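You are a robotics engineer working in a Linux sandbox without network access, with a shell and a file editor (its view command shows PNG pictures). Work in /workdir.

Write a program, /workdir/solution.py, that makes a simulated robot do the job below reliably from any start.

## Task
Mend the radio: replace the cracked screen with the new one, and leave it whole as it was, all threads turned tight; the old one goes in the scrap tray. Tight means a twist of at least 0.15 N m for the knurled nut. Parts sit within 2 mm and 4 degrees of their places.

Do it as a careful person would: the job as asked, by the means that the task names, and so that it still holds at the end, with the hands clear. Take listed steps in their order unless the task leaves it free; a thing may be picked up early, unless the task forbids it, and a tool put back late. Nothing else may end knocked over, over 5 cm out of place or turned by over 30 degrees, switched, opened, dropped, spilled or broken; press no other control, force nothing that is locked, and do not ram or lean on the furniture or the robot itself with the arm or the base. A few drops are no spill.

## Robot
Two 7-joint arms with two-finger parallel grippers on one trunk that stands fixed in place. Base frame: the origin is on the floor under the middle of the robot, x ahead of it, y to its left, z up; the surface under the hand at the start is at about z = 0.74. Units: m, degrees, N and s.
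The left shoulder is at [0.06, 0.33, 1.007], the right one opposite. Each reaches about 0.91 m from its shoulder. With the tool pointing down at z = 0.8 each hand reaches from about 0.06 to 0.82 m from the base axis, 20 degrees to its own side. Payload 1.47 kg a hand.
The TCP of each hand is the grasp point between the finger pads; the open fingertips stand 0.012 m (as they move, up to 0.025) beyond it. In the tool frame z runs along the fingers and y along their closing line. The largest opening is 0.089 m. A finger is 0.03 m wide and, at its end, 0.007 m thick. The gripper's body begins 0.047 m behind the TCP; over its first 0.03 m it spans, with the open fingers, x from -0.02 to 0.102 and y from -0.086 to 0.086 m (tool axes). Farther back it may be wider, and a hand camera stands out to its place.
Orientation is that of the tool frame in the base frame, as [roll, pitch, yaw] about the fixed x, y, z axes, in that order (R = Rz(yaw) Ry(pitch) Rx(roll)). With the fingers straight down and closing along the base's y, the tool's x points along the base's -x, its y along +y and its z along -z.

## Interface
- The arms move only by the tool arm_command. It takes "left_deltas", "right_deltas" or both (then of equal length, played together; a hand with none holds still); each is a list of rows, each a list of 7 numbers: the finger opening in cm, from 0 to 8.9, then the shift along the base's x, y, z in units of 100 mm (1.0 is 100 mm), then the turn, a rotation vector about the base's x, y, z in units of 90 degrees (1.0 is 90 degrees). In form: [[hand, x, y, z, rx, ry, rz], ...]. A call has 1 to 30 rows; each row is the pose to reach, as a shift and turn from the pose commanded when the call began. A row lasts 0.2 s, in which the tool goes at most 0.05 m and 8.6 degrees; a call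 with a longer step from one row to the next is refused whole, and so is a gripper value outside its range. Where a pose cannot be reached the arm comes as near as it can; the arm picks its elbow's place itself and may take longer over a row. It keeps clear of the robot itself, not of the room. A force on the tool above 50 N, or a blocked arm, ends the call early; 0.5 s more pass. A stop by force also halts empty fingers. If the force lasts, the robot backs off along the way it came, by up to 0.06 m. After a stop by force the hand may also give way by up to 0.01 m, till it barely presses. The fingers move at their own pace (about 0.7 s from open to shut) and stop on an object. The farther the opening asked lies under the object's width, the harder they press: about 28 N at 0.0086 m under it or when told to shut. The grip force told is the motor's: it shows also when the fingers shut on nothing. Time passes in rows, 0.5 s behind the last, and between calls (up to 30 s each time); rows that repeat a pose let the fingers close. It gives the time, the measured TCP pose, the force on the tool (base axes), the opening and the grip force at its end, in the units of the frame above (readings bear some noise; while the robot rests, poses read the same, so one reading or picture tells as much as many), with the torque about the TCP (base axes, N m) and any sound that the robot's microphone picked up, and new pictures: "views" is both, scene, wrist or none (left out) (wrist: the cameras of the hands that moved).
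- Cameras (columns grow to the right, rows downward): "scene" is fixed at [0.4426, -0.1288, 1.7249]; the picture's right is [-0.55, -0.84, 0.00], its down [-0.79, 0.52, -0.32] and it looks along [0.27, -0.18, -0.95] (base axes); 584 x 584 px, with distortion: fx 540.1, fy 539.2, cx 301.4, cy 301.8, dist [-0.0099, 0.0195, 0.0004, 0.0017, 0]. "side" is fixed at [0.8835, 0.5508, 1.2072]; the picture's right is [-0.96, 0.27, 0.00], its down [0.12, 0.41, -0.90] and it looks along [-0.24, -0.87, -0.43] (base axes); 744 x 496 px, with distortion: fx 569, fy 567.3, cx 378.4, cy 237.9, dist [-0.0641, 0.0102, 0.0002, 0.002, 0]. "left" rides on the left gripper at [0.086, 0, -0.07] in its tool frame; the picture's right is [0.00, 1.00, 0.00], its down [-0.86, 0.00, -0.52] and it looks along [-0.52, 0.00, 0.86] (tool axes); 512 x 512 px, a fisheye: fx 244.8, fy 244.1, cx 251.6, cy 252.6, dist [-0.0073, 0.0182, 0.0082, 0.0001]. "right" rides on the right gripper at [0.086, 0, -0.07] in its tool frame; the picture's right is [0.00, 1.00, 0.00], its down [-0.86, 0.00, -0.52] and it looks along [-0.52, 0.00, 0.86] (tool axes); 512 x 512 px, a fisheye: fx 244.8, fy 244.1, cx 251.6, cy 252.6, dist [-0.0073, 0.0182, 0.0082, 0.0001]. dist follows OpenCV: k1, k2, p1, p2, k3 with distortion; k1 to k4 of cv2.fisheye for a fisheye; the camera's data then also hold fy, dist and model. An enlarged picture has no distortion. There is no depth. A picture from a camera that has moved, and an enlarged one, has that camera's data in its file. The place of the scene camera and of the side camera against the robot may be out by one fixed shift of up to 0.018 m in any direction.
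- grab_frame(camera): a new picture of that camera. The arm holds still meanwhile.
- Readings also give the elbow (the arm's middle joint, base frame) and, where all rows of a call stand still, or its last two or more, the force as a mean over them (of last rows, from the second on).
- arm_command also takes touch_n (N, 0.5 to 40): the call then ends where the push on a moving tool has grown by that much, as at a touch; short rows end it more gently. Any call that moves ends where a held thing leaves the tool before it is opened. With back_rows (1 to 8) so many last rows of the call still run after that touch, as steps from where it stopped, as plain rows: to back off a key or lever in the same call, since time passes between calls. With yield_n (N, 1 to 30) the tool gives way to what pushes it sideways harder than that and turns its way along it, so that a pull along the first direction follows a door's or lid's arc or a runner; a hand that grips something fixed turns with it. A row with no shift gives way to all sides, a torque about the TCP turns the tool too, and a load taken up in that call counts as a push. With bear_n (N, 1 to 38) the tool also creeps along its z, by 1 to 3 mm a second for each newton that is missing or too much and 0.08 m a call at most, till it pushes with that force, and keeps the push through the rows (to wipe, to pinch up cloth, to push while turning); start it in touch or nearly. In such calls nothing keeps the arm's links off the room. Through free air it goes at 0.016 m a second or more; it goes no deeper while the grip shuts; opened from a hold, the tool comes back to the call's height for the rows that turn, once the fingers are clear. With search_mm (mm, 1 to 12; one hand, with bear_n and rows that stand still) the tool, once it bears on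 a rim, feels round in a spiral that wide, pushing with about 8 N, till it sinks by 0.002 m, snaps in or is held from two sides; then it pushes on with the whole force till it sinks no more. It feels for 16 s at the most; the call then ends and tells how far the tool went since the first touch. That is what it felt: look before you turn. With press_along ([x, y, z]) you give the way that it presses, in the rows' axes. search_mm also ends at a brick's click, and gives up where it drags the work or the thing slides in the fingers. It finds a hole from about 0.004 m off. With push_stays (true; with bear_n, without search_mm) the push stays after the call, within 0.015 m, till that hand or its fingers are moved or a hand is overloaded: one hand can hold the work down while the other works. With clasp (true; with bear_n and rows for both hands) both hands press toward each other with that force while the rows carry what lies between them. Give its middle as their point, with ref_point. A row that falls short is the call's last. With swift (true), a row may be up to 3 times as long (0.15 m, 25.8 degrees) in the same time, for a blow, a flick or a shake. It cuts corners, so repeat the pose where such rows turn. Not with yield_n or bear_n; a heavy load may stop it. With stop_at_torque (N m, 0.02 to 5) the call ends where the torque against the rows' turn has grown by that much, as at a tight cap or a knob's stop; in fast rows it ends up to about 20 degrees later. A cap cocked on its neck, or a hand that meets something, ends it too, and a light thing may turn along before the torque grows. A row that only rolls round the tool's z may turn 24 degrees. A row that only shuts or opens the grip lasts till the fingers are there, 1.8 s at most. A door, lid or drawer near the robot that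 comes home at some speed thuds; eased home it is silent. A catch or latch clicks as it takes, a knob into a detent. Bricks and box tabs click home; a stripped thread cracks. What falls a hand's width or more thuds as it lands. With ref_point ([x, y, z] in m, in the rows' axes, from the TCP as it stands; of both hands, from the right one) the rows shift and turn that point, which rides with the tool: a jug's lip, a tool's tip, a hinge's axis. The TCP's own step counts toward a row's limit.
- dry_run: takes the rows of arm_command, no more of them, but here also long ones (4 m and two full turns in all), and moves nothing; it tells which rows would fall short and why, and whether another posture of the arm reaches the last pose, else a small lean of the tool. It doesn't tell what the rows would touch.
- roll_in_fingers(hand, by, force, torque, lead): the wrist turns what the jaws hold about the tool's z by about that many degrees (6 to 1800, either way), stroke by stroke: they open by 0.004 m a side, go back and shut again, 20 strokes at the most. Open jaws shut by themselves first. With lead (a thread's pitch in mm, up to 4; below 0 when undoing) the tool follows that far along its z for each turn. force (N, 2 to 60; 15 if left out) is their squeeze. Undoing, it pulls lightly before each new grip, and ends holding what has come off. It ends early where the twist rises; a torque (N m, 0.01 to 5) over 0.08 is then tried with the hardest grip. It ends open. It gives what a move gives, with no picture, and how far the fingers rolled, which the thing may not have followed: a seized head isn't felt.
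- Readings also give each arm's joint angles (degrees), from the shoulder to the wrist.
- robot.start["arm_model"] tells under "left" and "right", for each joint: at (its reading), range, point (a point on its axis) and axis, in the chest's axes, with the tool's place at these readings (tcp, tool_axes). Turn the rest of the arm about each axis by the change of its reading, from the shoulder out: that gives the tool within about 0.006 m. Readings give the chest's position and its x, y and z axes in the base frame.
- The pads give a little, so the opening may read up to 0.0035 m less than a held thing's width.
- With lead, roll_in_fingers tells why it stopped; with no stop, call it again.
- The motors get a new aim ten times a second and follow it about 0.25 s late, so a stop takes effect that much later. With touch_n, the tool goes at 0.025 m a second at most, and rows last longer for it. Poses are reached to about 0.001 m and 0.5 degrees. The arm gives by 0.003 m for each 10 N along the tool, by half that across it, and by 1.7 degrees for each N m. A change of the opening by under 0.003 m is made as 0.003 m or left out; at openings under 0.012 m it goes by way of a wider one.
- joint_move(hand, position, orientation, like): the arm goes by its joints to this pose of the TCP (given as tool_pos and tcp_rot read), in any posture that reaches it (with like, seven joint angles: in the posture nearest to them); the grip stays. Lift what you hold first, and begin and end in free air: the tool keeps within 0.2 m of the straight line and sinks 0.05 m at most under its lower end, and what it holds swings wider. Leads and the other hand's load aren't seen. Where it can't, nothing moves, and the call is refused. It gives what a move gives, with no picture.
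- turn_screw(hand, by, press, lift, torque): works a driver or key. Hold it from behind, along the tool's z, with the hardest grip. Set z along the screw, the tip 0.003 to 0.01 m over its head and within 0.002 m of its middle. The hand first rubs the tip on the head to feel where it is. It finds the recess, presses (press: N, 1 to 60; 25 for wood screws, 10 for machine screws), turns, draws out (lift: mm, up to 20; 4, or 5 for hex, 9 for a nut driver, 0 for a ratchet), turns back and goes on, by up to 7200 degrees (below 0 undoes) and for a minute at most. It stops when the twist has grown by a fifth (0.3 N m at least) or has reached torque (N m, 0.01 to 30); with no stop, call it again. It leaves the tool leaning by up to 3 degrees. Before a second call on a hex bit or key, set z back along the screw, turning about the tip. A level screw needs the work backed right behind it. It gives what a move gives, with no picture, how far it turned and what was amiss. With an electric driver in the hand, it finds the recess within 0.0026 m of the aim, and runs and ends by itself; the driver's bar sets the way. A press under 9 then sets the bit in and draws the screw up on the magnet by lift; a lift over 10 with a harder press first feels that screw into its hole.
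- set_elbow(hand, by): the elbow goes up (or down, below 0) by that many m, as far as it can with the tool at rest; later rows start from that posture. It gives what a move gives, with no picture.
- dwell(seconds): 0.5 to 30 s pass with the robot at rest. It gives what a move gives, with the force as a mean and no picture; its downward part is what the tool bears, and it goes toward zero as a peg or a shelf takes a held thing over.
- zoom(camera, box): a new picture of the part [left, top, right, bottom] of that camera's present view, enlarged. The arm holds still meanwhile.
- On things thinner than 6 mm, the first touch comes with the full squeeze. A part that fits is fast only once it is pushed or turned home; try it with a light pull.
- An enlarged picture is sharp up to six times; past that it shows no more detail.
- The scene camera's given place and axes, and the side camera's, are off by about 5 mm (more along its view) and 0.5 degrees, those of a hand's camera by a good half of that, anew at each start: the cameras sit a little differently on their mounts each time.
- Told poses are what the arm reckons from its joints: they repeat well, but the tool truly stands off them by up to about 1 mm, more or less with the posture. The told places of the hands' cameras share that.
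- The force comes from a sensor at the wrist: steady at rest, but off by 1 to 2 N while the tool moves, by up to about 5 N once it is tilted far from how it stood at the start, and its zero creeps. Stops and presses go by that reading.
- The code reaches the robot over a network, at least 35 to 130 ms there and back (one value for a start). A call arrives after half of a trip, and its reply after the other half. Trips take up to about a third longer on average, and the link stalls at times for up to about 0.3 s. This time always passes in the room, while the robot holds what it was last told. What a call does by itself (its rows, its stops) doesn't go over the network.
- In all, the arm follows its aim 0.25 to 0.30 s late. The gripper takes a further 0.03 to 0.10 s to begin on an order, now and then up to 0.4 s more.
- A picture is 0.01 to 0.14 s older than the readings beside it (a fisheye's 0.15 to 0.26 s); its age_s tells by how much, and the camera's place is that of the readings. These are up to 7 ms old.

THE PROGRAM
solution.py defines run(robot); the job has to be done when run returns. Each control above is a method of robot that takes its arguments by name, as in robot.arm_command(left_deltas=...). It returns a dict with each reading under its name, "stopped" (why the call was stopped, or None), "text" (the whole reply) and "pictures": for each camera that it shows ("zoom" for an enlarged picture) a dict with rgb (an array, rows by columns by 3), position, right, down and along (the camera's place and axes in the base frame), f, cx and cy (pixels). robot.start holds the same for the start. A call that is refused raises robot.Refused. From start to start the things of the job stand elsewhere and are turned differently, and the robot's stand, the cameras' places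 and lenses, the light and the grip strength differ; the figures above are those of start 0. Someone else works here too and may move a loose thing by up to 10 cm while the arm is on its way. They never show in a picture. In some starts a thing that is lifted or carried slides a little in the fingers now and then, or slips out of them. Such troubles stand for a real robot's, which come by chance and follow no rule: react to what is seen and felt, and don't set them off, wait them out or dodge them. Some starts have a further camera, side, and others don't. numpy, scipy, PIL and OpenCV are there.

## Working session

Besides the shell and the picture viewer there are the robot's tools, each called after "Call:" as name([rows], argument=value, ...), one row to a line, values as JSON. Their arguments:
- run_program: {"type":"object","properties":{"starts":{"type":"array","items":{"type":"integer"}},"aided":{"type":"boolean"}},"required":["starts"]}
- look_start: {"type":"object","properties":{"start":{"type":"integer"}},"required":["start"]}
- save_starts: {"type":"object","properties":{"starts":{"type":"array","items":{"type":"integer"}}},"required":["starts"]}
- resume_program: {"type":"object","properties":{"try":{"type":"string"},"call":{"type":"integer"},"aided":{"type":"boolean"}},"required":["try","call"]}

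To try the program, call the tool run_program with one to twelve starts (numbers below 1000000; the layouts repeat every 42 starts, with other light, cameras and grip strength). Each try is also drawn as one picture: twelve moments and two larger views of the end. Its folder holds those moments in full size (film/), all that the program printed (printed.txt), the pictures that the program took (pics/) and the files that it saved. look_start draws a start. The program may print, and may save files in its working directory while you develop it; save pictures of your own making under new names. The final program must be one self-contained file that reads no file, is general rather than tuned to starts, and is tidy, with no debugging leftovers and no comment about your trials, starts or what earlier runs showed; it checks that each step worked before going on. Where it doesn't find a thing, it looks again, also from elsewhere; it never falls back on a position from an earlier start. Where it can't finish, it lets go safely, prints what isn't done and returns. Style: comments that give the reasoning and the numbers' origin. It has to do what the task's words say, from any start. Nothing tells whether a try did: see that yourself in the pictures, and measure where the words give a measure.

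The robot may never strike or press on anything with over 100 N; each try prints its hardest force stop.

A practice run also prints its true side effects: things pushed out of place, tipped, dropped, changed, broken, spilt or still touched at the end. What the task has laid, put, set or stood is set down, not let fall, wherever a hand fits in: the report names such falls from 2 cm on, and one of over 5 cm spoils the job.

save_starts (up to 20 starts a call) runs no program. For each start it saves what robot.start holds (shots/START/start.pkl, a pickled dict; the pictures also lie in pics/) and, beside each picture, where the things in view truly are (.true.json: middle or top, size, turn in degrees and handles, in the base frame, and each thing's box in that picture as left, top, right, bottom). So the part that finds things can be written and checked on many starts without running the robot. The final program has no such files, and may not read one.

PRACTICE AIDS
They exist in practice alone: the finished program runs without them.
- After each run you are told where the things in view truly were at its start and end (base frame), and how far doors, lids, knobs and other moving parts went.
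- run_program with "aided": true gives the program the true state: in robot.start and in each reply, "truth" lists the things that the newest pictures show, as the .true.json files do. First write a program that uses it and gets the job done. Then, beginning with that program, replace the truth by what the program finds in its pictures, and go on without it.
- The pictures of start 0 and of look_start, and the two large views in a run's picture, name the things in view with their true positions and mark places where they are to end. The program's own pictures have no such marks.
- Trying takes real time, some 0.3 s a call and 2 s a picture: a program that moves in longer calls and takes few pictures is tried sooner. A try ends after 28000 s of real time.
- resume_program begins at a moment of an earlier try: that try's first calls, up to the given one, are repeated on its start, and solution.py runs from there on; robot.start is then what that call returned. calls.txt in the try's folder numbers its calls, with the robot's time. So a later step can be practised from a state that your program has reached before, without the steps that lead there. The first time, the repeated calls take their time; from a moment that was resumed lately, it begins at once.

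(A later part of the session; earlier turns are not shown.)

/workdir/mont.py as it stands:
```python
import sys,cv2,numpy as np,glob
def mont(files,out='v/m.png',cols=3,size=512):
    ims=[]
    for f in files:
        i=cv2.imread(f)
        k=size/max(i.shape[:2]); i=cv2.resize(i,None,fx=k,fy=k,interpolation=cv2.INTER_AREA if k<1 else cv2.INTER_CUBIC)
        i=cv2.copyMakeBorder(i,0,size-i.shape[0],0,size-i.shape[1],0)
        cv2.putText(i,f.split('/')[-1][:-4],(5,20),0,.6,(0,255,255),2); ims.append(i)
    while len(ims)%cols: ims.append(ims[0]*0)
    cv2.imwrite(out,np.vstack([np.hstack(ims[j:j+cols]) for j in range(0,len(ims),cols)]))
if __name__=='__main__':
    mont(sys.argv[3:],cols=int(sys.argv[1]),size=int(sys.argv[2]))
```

View /workdir/runs/035_start147/film.png

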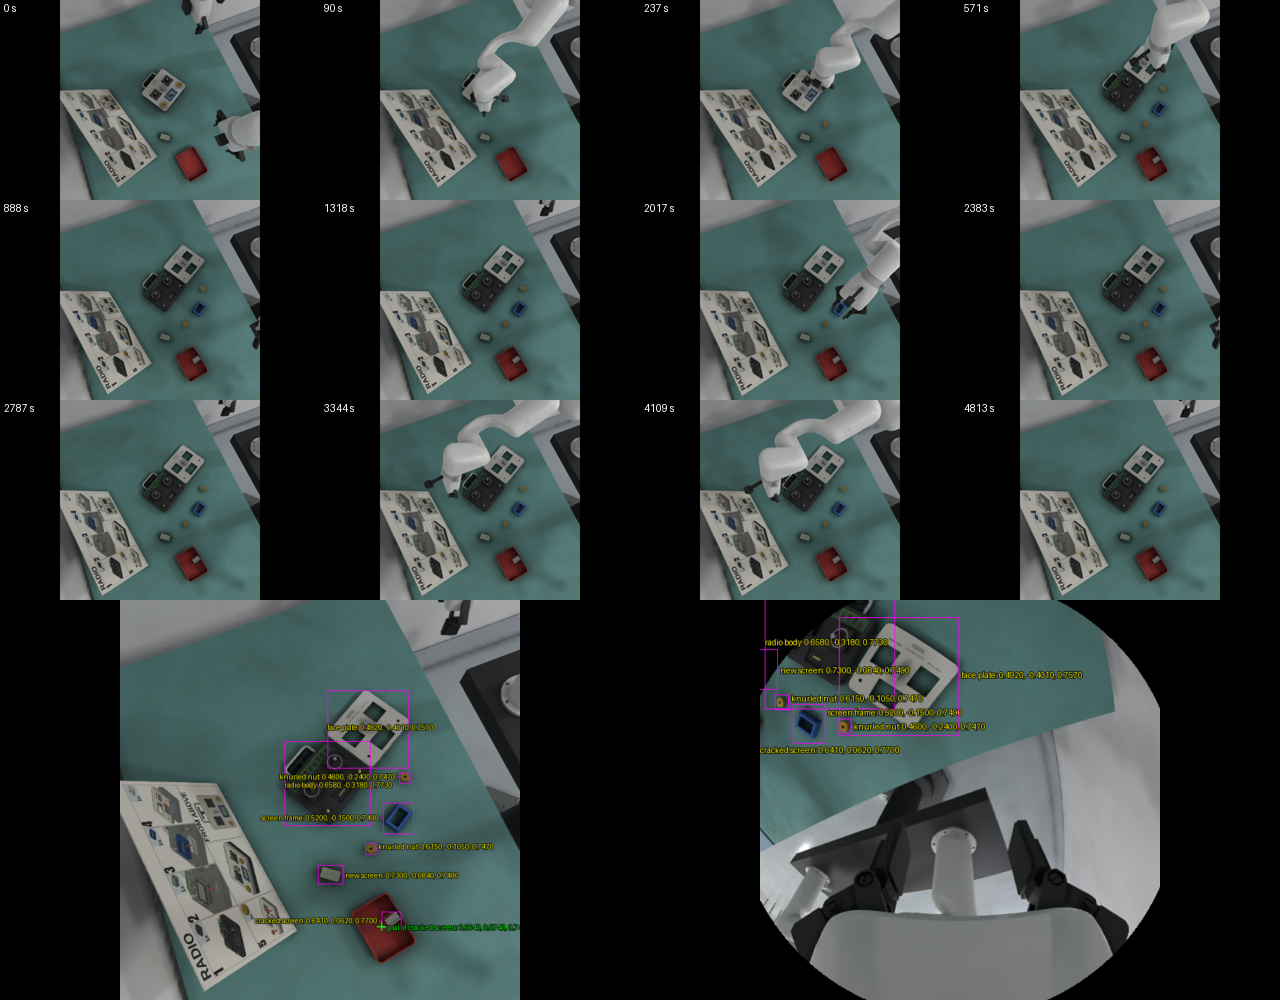

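```bash
cd /workdir && cat lg.py; python lg.py 035_start147 232 275 200 | cut -c1-220 | head -120
```

```text
import sys,re,os
f,a,b=sys.argv[1],int(sys.argv[2]),int(sys.argv[3]); n=0
for l in open(f'runs/{f}/log.txt' if os.path.exists(f'runs/{f}/log.txt') else f'runs/{f}/printed.txt'):
    m=re.search(r'#(\d+)\]',l)
    if m: n=int(m.group(1))
    if a<=n<=b:
        l=re.sub(r'\s+',' ',l.strip()).replace('[ ','[').replace(' ]',']').replace('the commanded pose is now the measured one','').replace('(right hand)','').replace('-0. ','0 ').replace('. ',' ').replace('.]',']').replace("'",'').replace(', ',' ')
        print(l[:int(sys.argv[4]) if len(sys.argv)>4 else 260])
[397.7 #232] l move 10 [0 0 0 76.5 0 0 0] -> [525.3 -25.7 848.5] [-179.9 -0.1 30.2] F [0.3 0.0 -0.7] Mz 0.0 w 0.0319 g 28.3 j 6 35 38 83 |
[397.7 #233] askew SCREEN measure_hold<pick (527.0 -25.4 817.9 | 0.0 0.0 -149.7) d (-0.9 0.2 1.9 | 0.0 0.0 0.3) q 1.00 pic 233
[399.8 #234] l move 6 [0 101.65 74.09 -1.4 0 0 0] -> [626.3 48.5 847.6] [-179.9 -0.1 30.1] F [0.3 -0.3 -0.5] Mz 0.0 w 0.0319 g 27.4 j 1 44 35 71 |
DROP cracked screen carrying #234 (628.0 48.8 817.0 | 0.0 0.0 -149.8)
[400.8 #235] l set_fingers 1 [4.4 0 0 0 0 0 0] -> [626.4 48.6 847.4] [-179.9 -0.2 30.1] F [0.2 -0.3 -0.3] Mz 0.0 w 0.044 g 0.2 j 1 44 35 71 |
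[402.0 #236] l set_fingers 1 [0 0 0 0 0 0 0] -> [626.4 48.6 847.4] [-179.9 -0.2 30.1] F [0.2 -0.3 -0.2] Mz 0.0 w 0.0 g 22.6 j 1 44 35 71 |
put the cracked screen in the scrap tray: the cracked screen slipped out of the fingers
[403.3 #237] l set_fingers 1 [4.9 0 0 0 0 0 0] -> [626.4 48.6 847.4] [-179.9 -0.2 30.1] F [0.4 -0.1 -0.2] Mz 0.0 w 0.0487 g 0.1 j 1 44 35 71 |
[407.3 #238] l move 17 [4.9 -296.4 401.4 202.6 -0.24 0 65.46] -> [330.3 449.8 1049.5] [179.9 0.2 95.4] F [0.6 0.3 -0.2] Mz 0.01 w 0.0487 g 0.0 j -39 -37 11 63 |
[411.6 #239] r move 18 [4.9 264.75 476.8 -177.47 0.03 0.03 61.22] -> [595 27 871.8] [179.8 0.1 33.6] F [0.0 -0.1 -0.2] Mz 0.01 w 0.0487 g 0.1 j 24 40 13 5 |
[411.6 #240] recog SCREEN try_level<sight (631.4 55.7 723.1 | 0.0 0.0 -167.9) d (-6.2 -4.1 -16.9 | 0.0 0.0 -18.1) q 0.39 pic 240
[411.6 #240] recog SCREEN_flip try_level<sight (632.0 42.4 740.0 | 0.0 0.0 -172.7) d (0.0 7.6 -0.0 | 0.0 0.0 -22.9) q 0.39 pic 240
[411.6 #240] recog SCREEN_edge try_level<sight (629.2 41.9 739.6 | 0.0 0.0 -172.7) d (2.7 6.7 -0.4 | 0.0 0.0 -23.0) q 0.49 pic 240
[411.6 #240] recog SCREEN try_level<sight (632.8 60.8 756.0 | 0.0 0.0 -167.7) d (-10.0 -7.8 0.0 | 0.0 0.0 -17.9) q 0.19 pic 240
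[411.6 #240] recog SCREEN_flip try_level<sight (636.3 43.5 755.3 | 0.0 0.0 -172.7) d (-4.3 8.8 -0.7 | 0.0 0.0 -23.0) q 0.45 pic 240
[411.6 #240] recog SCREEN_edge try_level<sight (634.3 59.8 759.9 | 0.0 0.0 -77.7) d (-10.8 -6.2 3.9 | 0.0 0.0 72.1) q 0.61 pic 240
[411.6 #240] recog SCREEN try_level<sight (634.2 56.2 761.0 | 0.0 0.0 -167.6) d (-8.8 -3.2 0.0 | 0.0 0.0 -17.9) q 0.18 pic 240
[411.6 #240] recog SCREEN_flip try_level<sight (636.8 44.2 757.4 | 0.0 0.0 -172.7) d (-5.1 8.5 -3.6 | 0.0 0.0 -22.9) q 0.47 pic 240
[411.6 #240] recog SCREEN_edge try_level<sight (631.4 59.2 760.3 | 0.0 0.0 -77.7) d (-7.9 -7.2 -0.7 | 0.0 0.0 72.1) q 0.60 pic 240
[411.6 #240] recog SCREEN try_level<sight (634.5 56.3 766.0 | 0.0 0.0 -167.7) d (-9.2 -3.2 -0.0 | 0.0 0.0 -18.0) q 0.18 pic 240
[411.6 #240] recog SCREEN_flip try_level<sight (633.3 41.8 765.7 | 0.0 0.0 -154.1) d (-0.8 8.8 -0.3 | 0.0 0.0 -4.3) q 0.14 pic 240
[411.6 #240] recog SCREEN_edge try_level<sight (649.2 63.1 760.7 | 0.0 0.0 -77.7) d (-25.3 -1.6 -5.3 | 0.0 0.0 72.1) q 0.61 pic 240
[411.6 #240] recog SCREEN try_level<sight (648.4 59.4 781.9 | 0.0 0.0 -167.6) d (-22.7 1.2 -0.1 | 0.0 0.0 -17.8) q 0.15 pic 240
[411.6 #240] recog SCREEN_flip try_level<sight (631.1 44.3 780.4 | 0.0 0.0 -135.4) d (-0.2 5.6 -1.6 | 0.0 0.0 14.4) q 0.10 pic 240
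[411.6 #240] recog SCREEN_edge try_level<sight (632.2 59.8 773.3 | 0.0 0.0 -77.9) d (-9.0 -7.3 -8.7 | 0.0 0.0 71.8) q 0.34 pic 240
[411.6 #240] recog SCREEN try_level<sight (634.7 66.4 796.0 | 0.0 0.0 -167.7) d (-14.4 -11.7 -0.0 | 0.0 0.0 -17.9) q 0.15 pic 240
[411.6 #240] recog SCREEN_flip try_level<sight (644.5 46.0 784.4 | 0.0 0.0 -172.7) d (-12.7 10.8 -11.6 | 0.0 0.0 -23.0) q 0.57 pic 240
[411.6 #240] recog SCREEN_edge try_level<sight (626.6 48.8 796.0 | 0.0 0.0 -172.4) d (1.4 -0.6 0.0 | 0.0 0.0 -22.6) q 0.29 pic 240
[411.6 #240] askew SCREEN sight<look (633.4 51.3 722.4 | 15.1 2.8 -167.4) d (-5.7 0.6 -41.1 | 15.1 2.8 -17.6) q 0.46 pic 240
[411.6 #240] askew SCREEN sight<look (630.8 55.3 713.7 | 0.0 0.0 -167.6) d (0.7 0.3 -9.5 | 0.0 0.0 0.4) q 0.43 pic 240
[411.6 #240] askew SCREEN_flip sight<look (644.2 45.5 783.0 | 0.0 0.0 -172.7) d (0.4 0.5 -1.4 | 0.0 0.0 -0.0) q 0.61 pic 240
[411.6 #240] askew SCREEN_edge sight<look (634.3 59.8 760.2 | 0.0 0.0 -77.7) d (-0.0 0.0 0.3 | 0.0 0.0 -0.0) q 0.61 pic 240
[417.8 #241] r move 4 [4.9 15.61 -2.97 19.74 0.07 0.01 -0.94] -> [610.7 23.9 892] [179.8 0.1 33.1] F [-0.1 -0.2 0.2] Mz 0.0 w 0.0487 g 0.0 j 24 41 12 4 |
[417.8 #242] recog SCREEN try_level<sight (637.9 53.0 740.9 | 0.0 0.0 -167.8) d (5.3 -8.3 0.9 | 0.0 0.0 4.9) q 0.25 pic 242
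[417.8 #242] recog SCREEN_flip try_level<sight (627.1 53.6 740.0 | 0.0 0.0 102.4) d (15.9 -10.2 0.0 | 0.0 0.0 -84.9) q 0.36 pic 242
[417.8 #242] recog SCREEN_edge try_level<sight (628.2 59.6 741.2 | 0.0 0.0 102.0) d (14.1 -16.0 1.2 | 0.0 0.0 -85.3) q 0.38 pic 242
[417.8 #242] recog SCREEN try_level<sight (639.4 53.2 751.9 | 0.0 0.0 -167.6) d (3.7 -8.3 -4.1 | 0.0 0.0 5.1) q 0.19 pic 242
[417.8 #242] recog SCREEN_flip try_level<sight (637.0 44.5 756.1 | 0.0 0.0 -172.8) d (7.3 0.1 0.1 | 0.0 0.0 -0.1) q 0.34 pic 242
[417.8 #242] recog SCREEN_edge try_level<sight (649.5 63.8 758.8 | 0.0 0.0 102.3) d (-7.6 -17.5 2.8 | 0.0 0.0 -85.0) q 0.62 pic 242
[417.8 #242] recog SCREEN try_level<sight (643.1 59.3 761.0 | 0.0 0.0 -167.8) d (-0.7 -13.8 -0.0 | 0.0 0.0 5.0) q 0.20 pic 242
[417.8 #242] recog SCREEN_flip try_level<sight (639.8 36.1 761.2 | 0.0 0.0 -173.0) d (5.5 8.8 0.2 | 0.0 0.0 -0.2) q 0.43 pic 242
[417.8 #242] recog SCREEN_edge try_level<sight (649.7 63.8 759.4 | 0.0 0.0 102.3) d (-7.8 -17.5 -1.6 | 0.0 0.0 -85.0) q 0.62 pic 242
[417.8 #242] recog SCREEN try_level<sight (645.5 54.3 766.0 | 0.0 0.0 -167.8) d (-2.4 -8.6 -0.0 | 0.0 0.0 5.0) q 0.18 pic 242
[417.8 #242] recog SCREEN_flip try_level<sight (640.2 45.7 766.0 | 0.0 0.0 -172.8) d (3.9 -0.8 0.0 | 0.0 0.0 -0.0) q 0.44 pic 242
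[417.8 #242] recog SCREEN_edge try_level<sight (650.0 63.9 760.3 | 0.0 0.0 102.2) d (-8.1 -17.5 -5.7 | 0.0 0.0 -85.0) q 0.61 pic 242
[417.8 #242] recog SCREEN try_level<sight (649.0 67.9 781.9 | 0.0 0.0 -167.7) d (-7.7 -21.6 -0.1 | 0.0 0.0 5.0) q 0.17 pic 242
[417.8 #242] recog SCREEN_flip try_level<sight (647.4 45.1 787.2 | 0.0 0.0 -172.5) d (-3.2 0.8 5.2 | 0.0 0.0 0.3) q 0.51 pic 242
[417.8 #242] recog SCREEN_edge try_level<sight (641.7 45.1 776.8 | 0.0 0.0 -172.3) d (2.5 0.1 -5.2 | 0.0 0.0 0.4) q 0.50 pic 242
[417.8 #242] recog SCREEN try_level<sight (655.5 60.6 795.9 | 0.0 0.0 -167.7) d (-13.2 -13.5 -0.1 | 0.0 0.0 5.1) q 0.15 pic 242
[417.8 #242] recog SCREEN_flip try_level<sight (648.6 46.4 791.1 | 0.0 0.0 -172.5) d (-4.5 -0.4 -4.9 | 0.0 0.0 0.3) q 0.53 pic 242
[417.8 #242] recog SCREEN_edge try_level<sight (647.4 51.8 795.8 | 0.0 0.0 -172.7) d (-4.0 -5.9 -0.2 | 0.0 0.0 0.0) q 0.42 pic 242
[417.8 #242] askew SCREEN_flip sight<look (650.1 44.1 788.4 | 7.6 10.4 -168.5) d (-5.7 2.1 5.4 | 7.6 10.4 4.3) q 0.69 pic 242
[417.8 #242] askew SCREEN sight<look (624.7 41.1 707.7 | 42.2 -8.3 -167.6) d (15.4 8.9 -33.2 | 42.2 -8.3 0.2) q 0.55 pic 242
[417.8 #242] askew SCREEN_flip sight<look (650.1 44.1 788.5 | 7.6 10.4 -168.5) d (-1.2 2.5 -2.7 | 7.6 10.4 4.0) q 0.69 pic 242
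[417.8 #242] askew SCREEN_edge sight<look (649.6 63.8 759.1 | 0.0 0.0 102.3) d (0.0 -0.1 0.4 | 0.0 0.0 0.0) q 0.62 pic 242
[423.7 #243] r move 5 [4.9 -19.28 -4.72 -48.02 0.07 0.01 0.47] -> [590.8 19.1 843.8] [-179.9 -0.1 33.1] F [-0.1 -0.2 0.0] Mz 0.0 w 0.0487 g 0.0 j 23 39 12 5 |
[423.7 #244] recog SCREEN try_level<sight (632.4 59.4 728.8 | 0.0 0.0 -167.8) d (-11.4 -16.2 -11.2 | 0.0 0.0 -0.1) q 0.41 pic 244
[423.7 #244] recog SCREEN_flip try_level<sight (630.8 55.1 740.0 | 0.0 0.0 -77.7) d (-8.9 -12.4 -0.0 | 0.0 0.0 89.9) q 0.39 pic 244
[423.7 #244] recog SCREEN_edge try_level<sight (631.4 59.7 759.6 | 0.0 0.0 -77.7) d (-10.4 -16.7 19.6 | 0.0 0.0 90.0) q 0.60 pic 244
[423.7 #244] recog SCREEN try_level<sight (632.5 59.4 730.1 | 0.0 0.0 -167.7) d (-11.5 -16.2 -25.9 | 0.0 0.0 -0.0) q 0.39 pic 244
[423.7 #244] recog SCREEN_flip try_level<sight (659.5 -2.3 756.0 | 0.0 0.0 -83.1) d (-24.7 49.9 -0.0 | 0.0 0.0 84.5) q 0.60 pic 244
[423.7 #244] recog SCREEN_edge try_level<sight (631.4 59.7 760.7 | 0.0 0.0 -77.8) d (-10.5 -16.7 4.7 | 0.0 0.0 89.9) q 0.60 pic 244
[423.7 #244] recog SCREEN try_level<sight (632.6 59.4 731.1 | 0.0 0.0 -167.6) d (-11.6 -16.2 -29.9 | 0.0 0.0 0.1) q 0.37 pic 244
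[423.7 #244] recog SCREEN_flip try_level<sight (658.0 -0.6 761.0 | 0.0 0.0 -83.1) d (-23.6 47.9 -0.0 | 0.0 0.0 84.6) q 0.59 pic 244
[423.7 #244] recog SCREEN_edge try_level<sight (631.4 59.7 760.8 | 0.0 0.0 -77.8) d (-10.5 -16.7 -0.2 | 0.0 0.0 89.9) q 0.60 pic 244
[423.7 #244] recog SCREEN try_level<sight (632.7 59.4 733.5 | 0.0 0.0 -167.3) d (-11.7 -16.1 -32.5 | 0.0 0.0 0.4) q 0.33 pic 244
[423.7 #244] recog SCREEN_flip try_level<sight (632.3 53.8 766.0 | 0.0 0.0 -77.7) d (-10.1 -10.7 -0.0 | 0.0 0.0 89.9) q 0.33 pic 244
[423.7 #244] recog SCREEN_edge try_level<sight (631.4 59.7 761.0 | 0.0 0.0 -77.8) d (-10.5 -16.7 -5.0 | 0.0 0.0 89.9) q 0.60 pic 244
[423.7 #244] recog SCREEN try_level<sight (633.9 64.5 782.0 | 0.0 0.0 -167.8) d (-14.0 -20.9 -0.0 | 0.0 0.0 -0.1) q 0.15 pic 244
[423.7 #244] recog SCREEN_flip try_level<sight (644.1 45.1 780.1 | 0.0 0.0 -172.8) d (-19.7 0.3 -1.9 | 0.0 0.0 -5.1) q 0.58 pic 244
[423.7 #244] recog SCREEN_edge try_level<sight (650.0 63.7 761.8 | 0.0 0.0 -77.9) d (-29.5 -16.7 -20.2 | 0.0 0.0 89.8) q 0.64 pic 244
[423.7 #244] recog SCREEN try_level<sight (613.6 37.3 796.5 | 0.0 0.0 -171.0) d (11.7 1.4 0.5 | 0.0 0.0 -3.3) q 0.20 pic 244
[423.7 #244] recog SCREEN_flip try_level<sight (642.0 80.0 787.4 | 0.0 0.0 -172.9) d (-25.2 -34.3 -8.6 | 0.0 0.0 -5.3) q 0.52 pic 244
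[423.7 #244] recog SCREEN_edge try_level<sight (660.2 69.1 796.0 | 0.0 0.0 -77.8) d (-40.7 -19.8 -0.0 | 0.0 0.0 89.9) q 0.42 pic 244
[423.7 #244] askew SCREEN sight<look (633.2 43.4 726.8 | 42.2 -8.4 -167.5) d (-5.9 13.3 15.2 | 0.0 0.0 0.1) q 0.57 pic 244
[423.7 #244] askew SCREEN sight<look (632.4 59.4 728.4 | 0.0 0.0 -167.8) d (0.0 0.0 -0.4 | 0.0 0.0 0.0) q 0.42 pic 244
[423.7 #244] askew SCREEN_flip sight<look (659.5 -2.3 756.0 | 0.0 0.0 -83.0) d (-0.0 -0.0 -0.0 | 0.0 0.0 0.1) q 0.60 pic 244
[423.7 #244] askew SCREEN_edge sight<look (650.3 63.8 760.8 | 0.0 0.0 -77.8) d (-0.0 0.3 -1.0 | 0.0 0.0 0.1) q 0.63 pic 244
[430.3 #245] r move 7 [4.9 -73.59 -43.94 126.06 16.52 -25.04 0.44] -> [517.8 -25.1 970.3] [-180.0 -30.1 33.8] F [0.0 -1.3 -1.0] Mz 0.08 w 0.0487 g 0.2 j 16 -1 17 -1 |
[430.3 #246] cand SCREEN 0.85(732 -84 740) 0.66(650 68 740) 0.28(472 39 740) 0.25(564 -98 740)
[430.3 #246] cand SCREEN_flip 0.80(731 -83 740) 0.48(651 68 740) 0.28(473 33 740) 0.25(561 -99 740)
[430.3 #246] cand SCREEN_edge 0.62(647 67 740) 0.60(790 -36 740) 0.57(721 -83 740) 0.29(789 -8 740)
[430.3 #246] cand SCREEN 0.92(720 -79 761) 0.71(790 -32 761) 0.58(643 64 761) 0.38(788 -63 761)
[430.3 #246] cand SCREEN_flip 0.70(717 -78 761) 0.60(792 -35 761) 0.42(646 64 761) 0.29(789 -66 761)
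[430.3 #246] cand SCREEN_edge 0.62(641 62 761) 0.60(710 -74 761) 0.58(788 -75 761) 0.53(786 -32 761)
[430.3 #246] cand SCREEN 0.84(707 -73 782) 0.64(781 -19 782) 0.59(786 -99 782) 0.50(786 -68 782)
[430.3 #246] cand SCREEN_flip 0.61(703 -73 782) 0.59(778 -34 782) 0.54(785 -69 782) 0.45(791 -99 782)
[430.3 #246] cand SCREEN_edge 0.63(696 -67 782) 0.62(773 -15 782) 0.56(626 55 782) 0.53(786 -93 782)
[435.7 #247] r move 7 [4.9 51.6 -97.3 -0.09 7.52 -14.16 -11.46] -> [569.1 -122.1 969.9] [179.6 -46.1 22.5] F [-0.6 -1.6 -1.1] Mz 0.15 w 0.0487 g 0.0 j 11 -2 11 -3 |
[435.7 #248] recog SCREEN try_level<sight (808.2 -38.4 740.2 | 0.0 0.0 105.2) d (-10.0 -16.4 0.2 | 0.0 0.0 3.2) q 0.30 pic 248
[435.7 #248] recog SCREEN_flip try_level<sight (834.5 -85.2 740.1 | 0.0 0.0 105.1) d (-61.2 -32.4 0.1 | 0.0 0.0 3.1) q 0.34 pic 248
[435.7 #248] recog SCREEN_edge try_level<sight (808.4 -24.8 740.1 | 0.0 0.0 110.2) d (3.3 -19.4 0.1 | 0.0 0.0 8.2) q 0.51 pic 248
[435.7 #248] recog SCREEN try_level<sight (797.6 -43.2 756.2 | 0.0 0.0 105.3) d (-12.5 -5.0 0.2 | 0.0 0.0 3.3) q 0.30 pic 248
[435.7 #248] recog SCREEN_flip try_level<sight (807.8 -32.1 756.1 | 0.0 0.0 110.2) d (-3.7 -17.3 0.1 | 0.0 0.0 8.2) q 0.47 pic 248
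[435.7 #248] recog SCREEN_edge try_level<sight (797.8 -29.5 755.8 | 0.0 0.0 110.2) d (0.9 -8.0 -0.2 | 0.0 0.0 8.2) q 0.49 pic 248
[435.7 #248] recog SCREEN try_level<sight (794.2 -44.8 761.2 | 0.0 0.0 105.7) d (-13.3 -1.3 0.2 | 0.0 0.0 3.7) q 0.31 pic 248
[435.7 #248] recog SCREEN_flip try_level<sight (804.7 -33.5 760.8 | 0.0 0.0 110.2) d (-4.5 -13.9 -0.2 | 0.0 0.0 8.2) q 0.46 pic 248
[435.7 #248] recog SCREEN_edge try_level<sight (794.4 -31.1 761.2 | 0.0 0.0 110.1) d (0.1 -4.4 0.2 | 0.0 0.0 8.1) q 0.48 pic 248
[435.7 #248] recog SCREEN try_level<sight (791.1 -46.1 766.1 | 0.0 0.0 105.2) d (-14.0 2.0 0.1 | 0.0 0.0 3.2) q 0.31 pic 248
[435.7 #248] recog SCREEN_flip try_level<sight (801.1 -35.1 766.2 | 0.0 0.0 110.1) d (-5.3 -10.0 0.2 | 0.0 0.0 8.1) q 0.46 pic 248
[435.7 #248] recog SCREEN_edge try_level<sight (790.7 -32.7 765.9 | 0.0 0.0 110.2) d (-0.7 -0.4 -0.1 | 0.0 0.0 8.2) q 0.48 pic 248
[435.7 #248] recog SCREEN try_level<sight (780.4 -50.9 782.0 | 0.0 0.0 105.3) d (-16.4 13.4 0.0 | 0.0 0.0 3.3) q 0.32 pic 248
[435.7 #248] recog SCREEN_flip try_level<sight (790.7 -39.7 781.9 | 0.0 0.0 110.2) d (-7.7 1.0 -0.1 | 0.0 0.0 8.2) q 0.46 pic 248
[435.7 #248] recog SCREEN_edge try_level<sight (824.2 -21.3 782.4 | 0.0 0.0 110.1) d (3.5 -35.6 0.4 | 0.0 0.0 8.1) q 0.49 pic 248
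[435.7 #248] recog SCREEN try_level<sight (851.6 -59.0 790.7 | 0.0 0.0 77.1) d (-39.2 -54.5 -5.3 | 0.0 0.0 -24.9) q 0.41 pic 248
[435.7 #248] recog SCREEN_flip try_level<sight (780.9 -44.1 796.8 | 0.0 0.0 110.2) d (-9.9 11.6 0.8 | 0.0 0.0 8.2) q 0.45 pic 248
[435.7 #248] recog SCREEN_edge try_level<sight (810.2 -27.1 795.8 | 0.0 0.0 110.2) d (0.6 -20.6 -0.2 | 0.0 0.0 8.2) q 0.46 pic 248
[435.7 #248] askew SCREEN sight<suggested (790.9 -31.8 761.1 | 0.0 0.0 105.0) d (0.0 -0.8 0.1 | 0.0 0.0 3.0) q 0.19 pic 248
[435.7 #248] askew SCREEN sight<suggested (853.5 -58.6 788.9 | 0.0 0.0 77.2) d (0.8 -1.7 -1.8 | 0.0 0.0 0.0) q 0.44 pic 248
[435.7 #248] askew SCREEN_flip sight<suggested (807.6 -32.2 756.4 | 0.0 0.0 110.2) d (-0.0 0.2 0.3 | 0.0 0.0 -0.0) q 0.47 pic 248
[435.7 #248] askew SCREEN_edge sight<suggested (808.4 -24.8 740.1 | 0.0 0.0 110.2) d (-0.0 -0.0 -0.0 | 0.0 0.0 0.0) q 0.51 pic 248
[442.2 #249] r move 6 [4.9 -53.54 100.2 0.03 -5.05 9.62 11.81] -> [515.6 -21.9 970.6] [-180.0 -35.2 34.0] F [-0.3 -1.7 -1.1] Mz 0.13 w 0.0487 g 0.1 j 17 -2 16 -1 |
[442.2 #250] recog SCREEN try_level<sight (650.7 66.3 740.1 | 0.0 0.0 14.2) d (0.0 -2.7 0.1 | 0.0 0.0 2.2) q 0.31 pic 250
[442.2 #250] recog SCREEN_flip try_level<sight (648.3 66.4 739.1 | 0.0 0.0 -51.0) d (-2.3 -2.2 -0.9 | 0.0 0.0 -63.0) q 0.22 pic 250
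[442.2 #250] recog SCREEN_edge try_level<sight (642.8 65.4 738.0 | 0.0 0.0 -75.3) d (-7.9 -2.0 -2.0 | 0.0 0.0 -87.3) q 0.49 pic 250
[442.2 #250] recog SCREEN try_level<sight (654.1 70.6 756.1 | 0.0 0.0 12.3) d (4.2 0.8 0.1 | 0.0 0.0 0.3) q 0.25 pic 250
[442.2 #250] recog SCREEN_flip try_level<sight (644.8 77.7 756.3 | 0.0 0.0 20.1) d (-3.5 9.7 0.3 | 0.0 0.0 8.1) q 0.19 pic 250
[442.2 #250] recog SCREEN_edge try_level<sight (643.4 63.3 755.5 | 0.0 0.0 -77.8) d (-7.8 -4.2 -0.5 | 0.0 0.0 -89.8) q 0.52 pic 250
[442.2 #250] recog SCREEN try_level<sight (652.5 69.7 761.1 | 0.0 0.0 12.3) d (2.5 0.2 0.1 | 0.0 0.0 0.3) q 0.25 pic 250
[442.2 #250] recog SCREEN_flip try_level<sight (643.5 76.3 761.5 | 0.0 0.0 17.5) d (-4.9 8.6 0.5 | 0.0 0.0 5.5) q 0.19 pic 250Traceback (most recent call last):
  File "/workdir/lg.py", line 8, in <module>
    print(l[:int(sys.argv[4]) if len(sys.argv)>4 else 260])
    ~~~~~^^^^^^^^^^^^^^^^^^^^^^^^^^^^^^^^^^^^^^^^^^^^^^^^^^
BrokenPipeError: [Errno 32] Broken pipe
```

```bash
cd /workdir && grep -n "slipped" runs/035_start152/log.txt; n=$(grep -n "right nut slipped" runs/035_start152/log.txt | tail -1 | cut -d: -f1); sed -n "$((n-22)),$((n+14))p" runs/035_start152/log.txt | cut -c1-330
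```

```text
172:take out the face plate: the face plate slipped out of the fingers
188:take out the face plate: the face plate slipped out of the fingers
250:put the cracked screen in the scrap tray: the cracked screen slipped out of the fingers
451:screw the right nut on tight: the right nut slipped out of the fingers
    [ 662.5 #391] r set_fingers 1 [4.15 0.   0.   0.   0.   0.   0.  ]  -> [ 713.9 -151.4  810.3] [180.0, 0.1, -131.6] F [0.1, 0.1, 0.1] Mz 0.0 w 0.0413 g 0.0 j 28 53 -22 137 | 
    [ 665.8 #392] r roll 13 [  4.15   0.     0.     0.    -0.    -0.   300.  ]  -> [ 714.9 -151.6  810.3] [179.9, 0.0, 168.7] F [0.1, 0.3, 0.2] Mz 0.0 w 0.0413 g 0.0 j -2 55 30 -141 | 
    [ 666.6 #393] r move 1 [ 4.15  0.    0.   -0.83 -0.    0.   -0.  ]  -> [ 714.7 -151.3  810.3] [-180.0, 0.0, 168.5] F [0.0, 0.3, 0.0] Mz 0.02 w 0.0413 g 0.1 j -2 55 29 -140 | 
    [ 667.9 #394] r set_fingers 1 [0. 0. 0. 0. 0. 0. 0.]  -> [ 714.6 -152.   809.3] [-179.9, 0.0, 168.4] F [-0.7, -1.2, 0.8] Mz -0.01 w 0.0248 g 27.9 j -2 55 29 -140 | 
    [ 670.5 #395] r roll 26 [   0.    0.    0.    0.    0.    0. -300.] {'stop_at_torque': 0.2} -> [ 713.7 -151.4  809. ] [-179.8, 0.0, 80.5] F [-1.0, 0.3, 0.5] Mz -0.13 w 0.0236 g 28.1 j 6 52 14 -59 | stopped in row 9 (right hand): the torque grew by the amount asked; the commanded pose is now the measured one
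    [ 671.5 #396] r roll 1 [ 0.    0.    0.    0.   -0.02  0.   -6.  ]  -> [ 713.7 -151.3  809. ] [-179.8, -0.1, 75.5] F [1.2, 0.2, 0.0] Mz 0.2 w 0.0236 g 27.7 j 6 52 13 -54 | 
    [ 672.3 #397] r roll 1 [ 0.    0.    0.    0.   -0.02  0.   -6.  ]  -> [ 713.8 -151.2  809. ] [-179.9, -0.1, 69.5] F [0.1, 0.1, 0.3] Mz 0.26 w 0.024 g 27.7 j 7 52 12 -48 | 
    [ 673.2 #398] r roll 1 [ 0.    0.    0.    0.   -0.02  0.   -6.  ]  -> [ 713.9 -151.2  808.9] [-179.8, -0.1, 63.6] F [-0.3, 0.2, 0.5] Mz 0.36 w 0.024 g 27.8 j 8 52 11 -43 | 
    [ 674.2 #399] r set_fingers 1 [4.15 0.   0.   0.   0.   0.   0.  ]  -> [ 713.9 -151.3  808.9] [-179.8, -0.1, 63.0] F [0.2, 0.2, 0.1] Mz 0.01 w 0.0413 g 0.0 j 8 52 11 -43 | 
done: screw the left nut on tight
  [ 674.2 #399] step screw the right nut on tight
    [ 675.5 #400] r move 3 [ 4.15  0.    0.   35.    0.    0.    0.  ]  -> [ 713.4 -151.6  844.3] [-179.8, -0.1, 63.0] F [0.0, 0.3, 0.1] Mz 0.01 w 0.0413 g 0.0 j 8 50 11 -43 | 
    [ 678.3 #401] r move 11 [  4.15  26.05 -66.72  76.16   2.92  -4.37 -53.13]  -> [ 739.7 -218.3  920.3] [-180.0, -5.1, 9.9] F [0.0, 0.4, -0.2] Mz 0.0 w 0.0413 g 0.1 j 7 43 2 0 | 
  [ 678.3 #402] recog PLATE try_level<sight (765.9 -213.7 765.9 | 0.0 0.0 -88.1) d (-0.0 -0.7 -0.1 | 0.0 0.0 -0.0) q 1.00 pic 402
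    [ 681.2 #403] r move 10 [   4.15 -267.93   16.29  -76.2    -1.17    4.9     7.76]  -> [ 471.6 -201.9  843.9] [-179.9, -0.1, 17.7] F [0.1, 0.4, -0.1] Mz 0.01 w 0.0413 g 0.1 j 10 3 6 0 | 
  [ 681.2 #404] recog NUT try_level<sight (510.2 -189.9 740.7 | 0.0 0.0 4.0) d (0.2 0.1 0.7 | 0.0 0.0 -0.0) q 1.00 pic 404
    [ 683.0 #405] r move 5 [  4.15  38.43  12.01   0.03  -0.04   0.02 -13.41]  -> [ 510.4 -190.2  843.7] [179.9, 0.0, 4.2] F [0.1, 0.1, 0.1] Mz 0.01 w 0.0413 g 0.0 j 11 10 5 14 | 
  [ 683.0 #406] fit NUT confirm<pick (509.8 -190.2 739.9 | 0.0 0.0 4.0) d (-0.4 -0.3 -0.8 | 0.0 0.0 -0.0) q 1.00 pic 406
    [ 684.6 #407] r move 4 [ 4.15 -0.38 -0.2   0.09  0.03  0.   -0.06]  -> [ 510.3 -190.1  843.7] [179.9, 0.0, 4.2] F [0.1, 0.3, 0.2] Mz 0.01 w 0.0413 g 0.0 j 11 10 5 14 | 
    [ 688.4 #408] r move 16 [  4.15  -0.13  -0.02 -75.91   0.03   0.    -0.06] {'touch_n': 5} -> [ 510.5 -190.1  768.3] [179.9, 0.0, 4.2] F [0.1, 0.3, 0.1] Mz 0.0 w 0.0413 g 0.2 j 12 19 4 15 | 
    [ 689.7 #409] r set_fingers 1 [0. 0. 0. 0. 0. 0. 0.]  -> [ 510.  -190.2  767.9] [179.9, 0.0, 4.2] F [0.0, 0.3, 0.0] Mz 0.0 w 0.024 g 27.7 j 12 19 5 15 | 
    [ 691.4 #410] r move 10 [ 0.  0.  0. 76.  0.  0.  0.]  -> [ 509.4 -190.1  814.2] [179.9, 0.0, 4.2] F [-0.2, 0.3, 0.0] Mz 0.01 w 0.0 g 16.5 j 11 13 5 14 | stopped in row 7 (right hand): the held thing left the tool; the commanded pose is now the measured one
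screw the right nut on tight: the right nut slipped out of the fingers
    [ 692.6 #411] r set_fingers 1 [4.15 0.   0.   0.   0.   0.   0.  ]  -> [ 509.7 -190.2  814.2] [179.9, 0.0, 4.2] F [0.0, 0.2, 0.1] Mz 0.01 w 0.0413 g 0.1 j 11 13 5 14 | 
    [ 693.6 #412] r move 2 [ 4.15  0.    0.   29.8   0.    0.    0.  ]  -> [ 509.2 -189.8  844.2] [-180.0, -0.1, 4.2] F [0.0, 0.2, -0.1] Mz 0.01 w 0.0413 g 0.0 j 11 10 5 14 | 
    [ 696.3 #413] r move 10 [  4.15 229.69 -28.02  76.16   0.69  -4.95   5.16]  -> [ 738.8 -217.7  920.2] [-180.0, -5.0, 9.2] F [-0.1, 0.2, -0.3] Mz 0.0 w 0.0413 g 0.0 j 7 43 3 1 | 
  [ 696.3 #414] recog PLATE try_level<sight (765.9 -213.9 765.9 | 0.0 0.0 -88.2) d (0.2 0.1 -0.1 | 0.0 0.0 -0.0) q 1.00 pic 414
    [ 699.2 #415] r move 10 [   4.15 -267.93   16.02  -42.17   -1.15    4.87    7.99]  -> [ 470.9 -202.3  877.7] [179.9, -0.1, 17.3] F [0.0, 0.2, 0.1] Mz 0.01 w 0.0413 g 0.0 j 9 0 8 0 | 
  [ 699.2 #416] recog NUT try_level<sight (509.4 -190.3 740.5 | 0.0 0.0 4.0) d (0.2 -0.2 0.5 | 0.0 0.0 -0.0) q 1.00 pic 416
  [ 699.2 #416] recog NUT_flip try_level<sight (509.4 -190.3 744.3 | 0.0 0.0 4.0) d (0.1 -0.3 4.3 | 0.0 0.0 -0.0) q 0.81 pic 416
  [ 699.2 #416] recog NUT_edge try_level<sight (505.8 -191.1 739.0 | 0.0 0.0 -167.3) d (-3.6 -0.8 -1.0 | 0.0 0.0 -171.3) q 0.48 pic 416
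    [ 701.1 #417] r move 4 [  4.15   0.21  -0.11 -33.45   0.02   0.04  -0.03]  -> [ 471.  -202.6  845.3] [179.9, -0.1, 17.3] F [-0.2, 0.2, 0.1] Mz 0.01 w 0.0413 g 0.0 j 9 3 8 0 | 
  [ 701.1 #418] recog NUT try_level<sight (509.4 -190.5 740.7 | 0.0 0.0 4.0) d (-0.1 -0.2 0.7 | 0.0 0.0 -0.0) q 1.00 pic 418
  [ 701.1 #418] recog NUT_flip try_level<sight (509.5 -190.5 744.8 | 0.0 0.0 4.0) d (0.0 -0.2 4.8 | 0.0 0.0 -0.0) q 0.81 pic 418
  [ 701.1 #418] recog NUT_edge try_level<sight (512.0 -190.3 739.5 | 0.0 0.0 6.1) d (2.5 -0.2 -0.5 | 0.0 0.0 2.1) q 0.48 pic 418
    [ 704.1 #419] r move 10 [  4.15 268.   -16.    75.45   1.17  -4.83  -7.93]  -> [ 739.  -218.4  919.8] [-179.7, -5.1, 9.3] F [-0.2, 0.4, -0.2] Mz 0.0 w 0.0413 g 0.0 j 7 43 3 1 | 
  [ 704.1 #420] recog PLATE try_level<sight (766.1 -213.9 765.9 | 0.0 0.0 -88.2) d (-0.0 0.1 -0.1 | 0.0 0.0 -0.0) q 1.00 pic 420
```

```bash
cd /workdir && cat dev/sights.py; python mont.py 3 420 runs/035_start147/f0240.jpg runs/035_start147/f0242.jpg runs/035_start147/f0244.jpg; for s in 150 156; do grep -n "Mz" runs/035_start$s/log.txt | grep -E "roll 1 " | tail -8 | cut -c1-200; echo; done
```

```text
# replays the looks at lost parts of a run through the present sight()
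import sys,re,pickle,glob,time; sys.path[:0]=['/workdir/src']
import numpy as np, cv2
import all as S
from all import *
NAMES={id(v):k for k,v in vars(S).items() if isinstance(v,Shape)}
NAMES.update({id(t):NAMES[id(k)]+('_flip','_edge')[i] for k,ts in TUMBLED.items() for i,t in enumerate(ts)})
def load(f):
    d=pickle.load(open(f,'rb')); p=dict(d['picture'],rgb=cv2.imdecode(d['png'],1))
    return View(p,d['camera'],d['mat'],d['blockers'])
def P(s):
    a=[float(x) for x in s.replace('|','').split()]; return pose(*np.array(a[:3])/1000,a[5],a[4],a[3])
def show(T): return '(%.0f %.0f %.0f | %.0f %.0f %.0f)' % (*(T[:3, 3] * 1000), *Rotation.from_matrix(T[:3, :3]).as_euler('xyz', degrees=True))
def replay(run,only=None):
    pics={}
    for l in open(f'runs/{run}/log.txt'):
        m=re.search(r'(recog|askew) (\w+) (?:ranked|try_level|sight)\S* \(([^)]*)\) d \(([^)]*)\) q (\S+) pic (\d+)',l)
        if m: pics.setdefault(int(m[6]),[]).append(m)
    for n,ms in pics.items():
        if len(ms)<2 or only and n not in only: continue
        base=ms[0][2].split('_')[0]
        job=Job.__new__(Job)
        t=dict(NUT=Part('n',NUT,(64,-50,42),5,4),PLATE=Plate('p',PLATE,(0,0,26),13,20),FRAME=Part('f',FRAME,(0,-46,26),14,3),SCREEN=Part('s',SCREEN,(0,-46,21),5,8))[base]
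        t.lost=True; t.fitted=False; job.parts=[t]; job.new=None
        v=load(f'runs/{run}/v{n:04d}.pkl')
        class A:
            def view(s,*a): return v
        g=P(ms[0][3])@inv(P(ms[0][4]))
        ask=[m for m in ms if m[1]=='askew'] or ms
        old=max(ask,key=lambda m:float(m[5]))
        t0=time.time(); q,T=job.sight(A(),t,g,0.03)
        print(run[-3:],n,'old',old[2],show(P(old[3])),old[5],'new',NAMES[id(t.shape)],show(T),'%.2f'%q,'%.1fs'%(time.time()-t0),'' if old[2]==NAMES[id(t.shape)] and distance(T,P(old[3]))<.004 else '<<<',flush=True)
if __name__=='__main__':
    replay(sys.argv[1],[int(a) for a in sys.argv[2:]])
520:    [ 755.8 #441] r roll 1 [ 0.    0.    0.    0.   -0.   -0.03 -6.  ]  -> [ 446.2 -126.9  809.7] [-179.9, 0.2, 98.2] F [0.5, 0.2, 1.0] Mz 0.25 w 0.0248 g 27.4 j 11 9 16 -66 | 
521:    [ 756.7 #442] r roll 1 [ 0.    0.    0.    0.   -0.   -0.03 -6.  ]  -> [ 446.1 -127.1  809.7] [-179.9, 0.3, 91.7] F [0.3, -0.5, 1.3] Mz 0.15 w 0.0248 g 27.7 j 12 9 15 -60 | 
522:    [ 757.6 #443] r roll 1 [ 0.    0.    0.    0.   -0.   -0.03 -6.  ]  -> [ 446.1 -127.1  809.6] [-179.9, 0.3, 85.8] F [0.8, -0.3, 0.6] Mz 0.13 w 0.0248 g 27.9 j 12 9 14 -54 | 
523:    [ 758.5 #444] r roll 1 [ 0.    0.    0.    0.   -0.   -0.03 -6.  ]  -> [ 446.  -127.   809.6] [-179.9, 0.3, 79.5] F [0.7, -0.3, 0.7] Mz 0.0 w 0.0244 g 28.2 j 13 9 14 -48 | 
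524:    [ 759.3 #445] r roll 1 [ 0.    0.    0.    0.   -0.   -0.03 -6.  ]  -> [ 446.  -126.8  809.6] [-179.9, 0.3, 73.8] F [0.9, 0.1, 0.7] Mz 0.24 w 0.0237 g 27.9 j 14 9 13 -43 | 
615:    [ 907.1 #534] r roll 1 [ 0.    0.    0.    0.   -0.01 -0.03 -6.  ]  -> [ 506.1 -237.5  809.8] [-179.9, 0.2, 78.2] F [1.2, -0.3, 0.7] Mz 0.25 w 0.0241 g 28.1 j 3 12 8 -64 | 
616:    [ 907.9 #535] r roll 1 [ 0.    0.    0.    0.   -0.01 -0.03 -6.  ]  -> [ 506.1 -237.3  809.7] [-179.9, 0.2, 72.2] F [1.0, -0.6, 1.3] Mz 0.23 w 0.0241 g 27.3 j 3 12 7 -58 | 

586:    [ 703.0 #436] r roll 1 [ 0.    0.    0.    0.    0.   -0.02 -6.  ]  -> [ 727.9 -336.9  809.9] [179.9, 0.1, 60.1] F [-0.6, -0.1, 0.3] Mz 0.25 w 0.0249 g 27.9 j -7 49 10 -56 | 
587:    [ 703.7 #437] r roll 1 [ 0.    0.    0.    0.    0.   -0.02 -6.  ]  -> [ 727.8 -337.   809.9] [-180.0, 0.2, 54.4] F [-0.8, -0.2, 0.6] Mz 0.19 w 0.0249 g 28.1 j -6 49 9 -50 | 
588:    [ 704.5 #438] r roll 1 [ 0.    0.    0.    0.    0.   -0.02 -6.  ]  -> [ 727.8 -336.9  809.8] [180.0, 0.1, 48.2] F [-0.4, 0.1, 0.6] Mz 0.1 w 0.0249 g 27.5 j -6 49 8 -45 | 
589:    [ 705.3 #439] r roll 1 [ 0.    0.    0.    0.    0.   -0.02 -6.  ]  -> [ 727.7 -336.8  809.8] [-179.9, 0.1, 41.9] F [-0.2, -0.1, 0.5] Mz 0.04 w 0.0244 g 27.9 j -5 49 7 -39 | 
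590:    [ 706.3 #440] r roll 1 [ 0.    0.    0.    0.    0.   -0.02 -6.  ]  -> [ 727.6 -336.7  809.8] [179.8, 0.1, 36.1] F [-2.2, 0.5, 1.0] Mz 0.13 w 0.0241 g 27.9 j -4 49 6 -33 | 
591:    [ 707.1 #441] r roll 1 [ 0.    0.    0.    0.    0.   -0.02 -6.  ]  -> [ 728.  -336.2  810. ] [180.0, 0.2, 30.4] F [-2.2, 0.8, 0.7] Mz 0.3 w 0.0241 g 27.8 j -3 49 5 -28 | 
669:    [ 834.5 #517] r roll 1 [ 0.    0.    0.    0.   -0.01 -0.01 -6.  ]  -> [ 640.1 -425.3  810. ] [-179.9, 0.1, 25.0] F [-1.2, -0.8, 0.6] Mz 0.21 w 0.0241 g 27.8 j -10 33 1 -33 | 
670:    [ 835.3 #518] r roll 1 [ 0.    0.    0.    0.   -0.01 -0.01 -6.  ]  -> [ 640.3 -425.4  810. ] [-179.9, 0.1, 19.2] F [-0.1, -0.2, 0.2] Mz 0.34 w 0.0241 g 27.8 j -9 33 0 -28 | 
```

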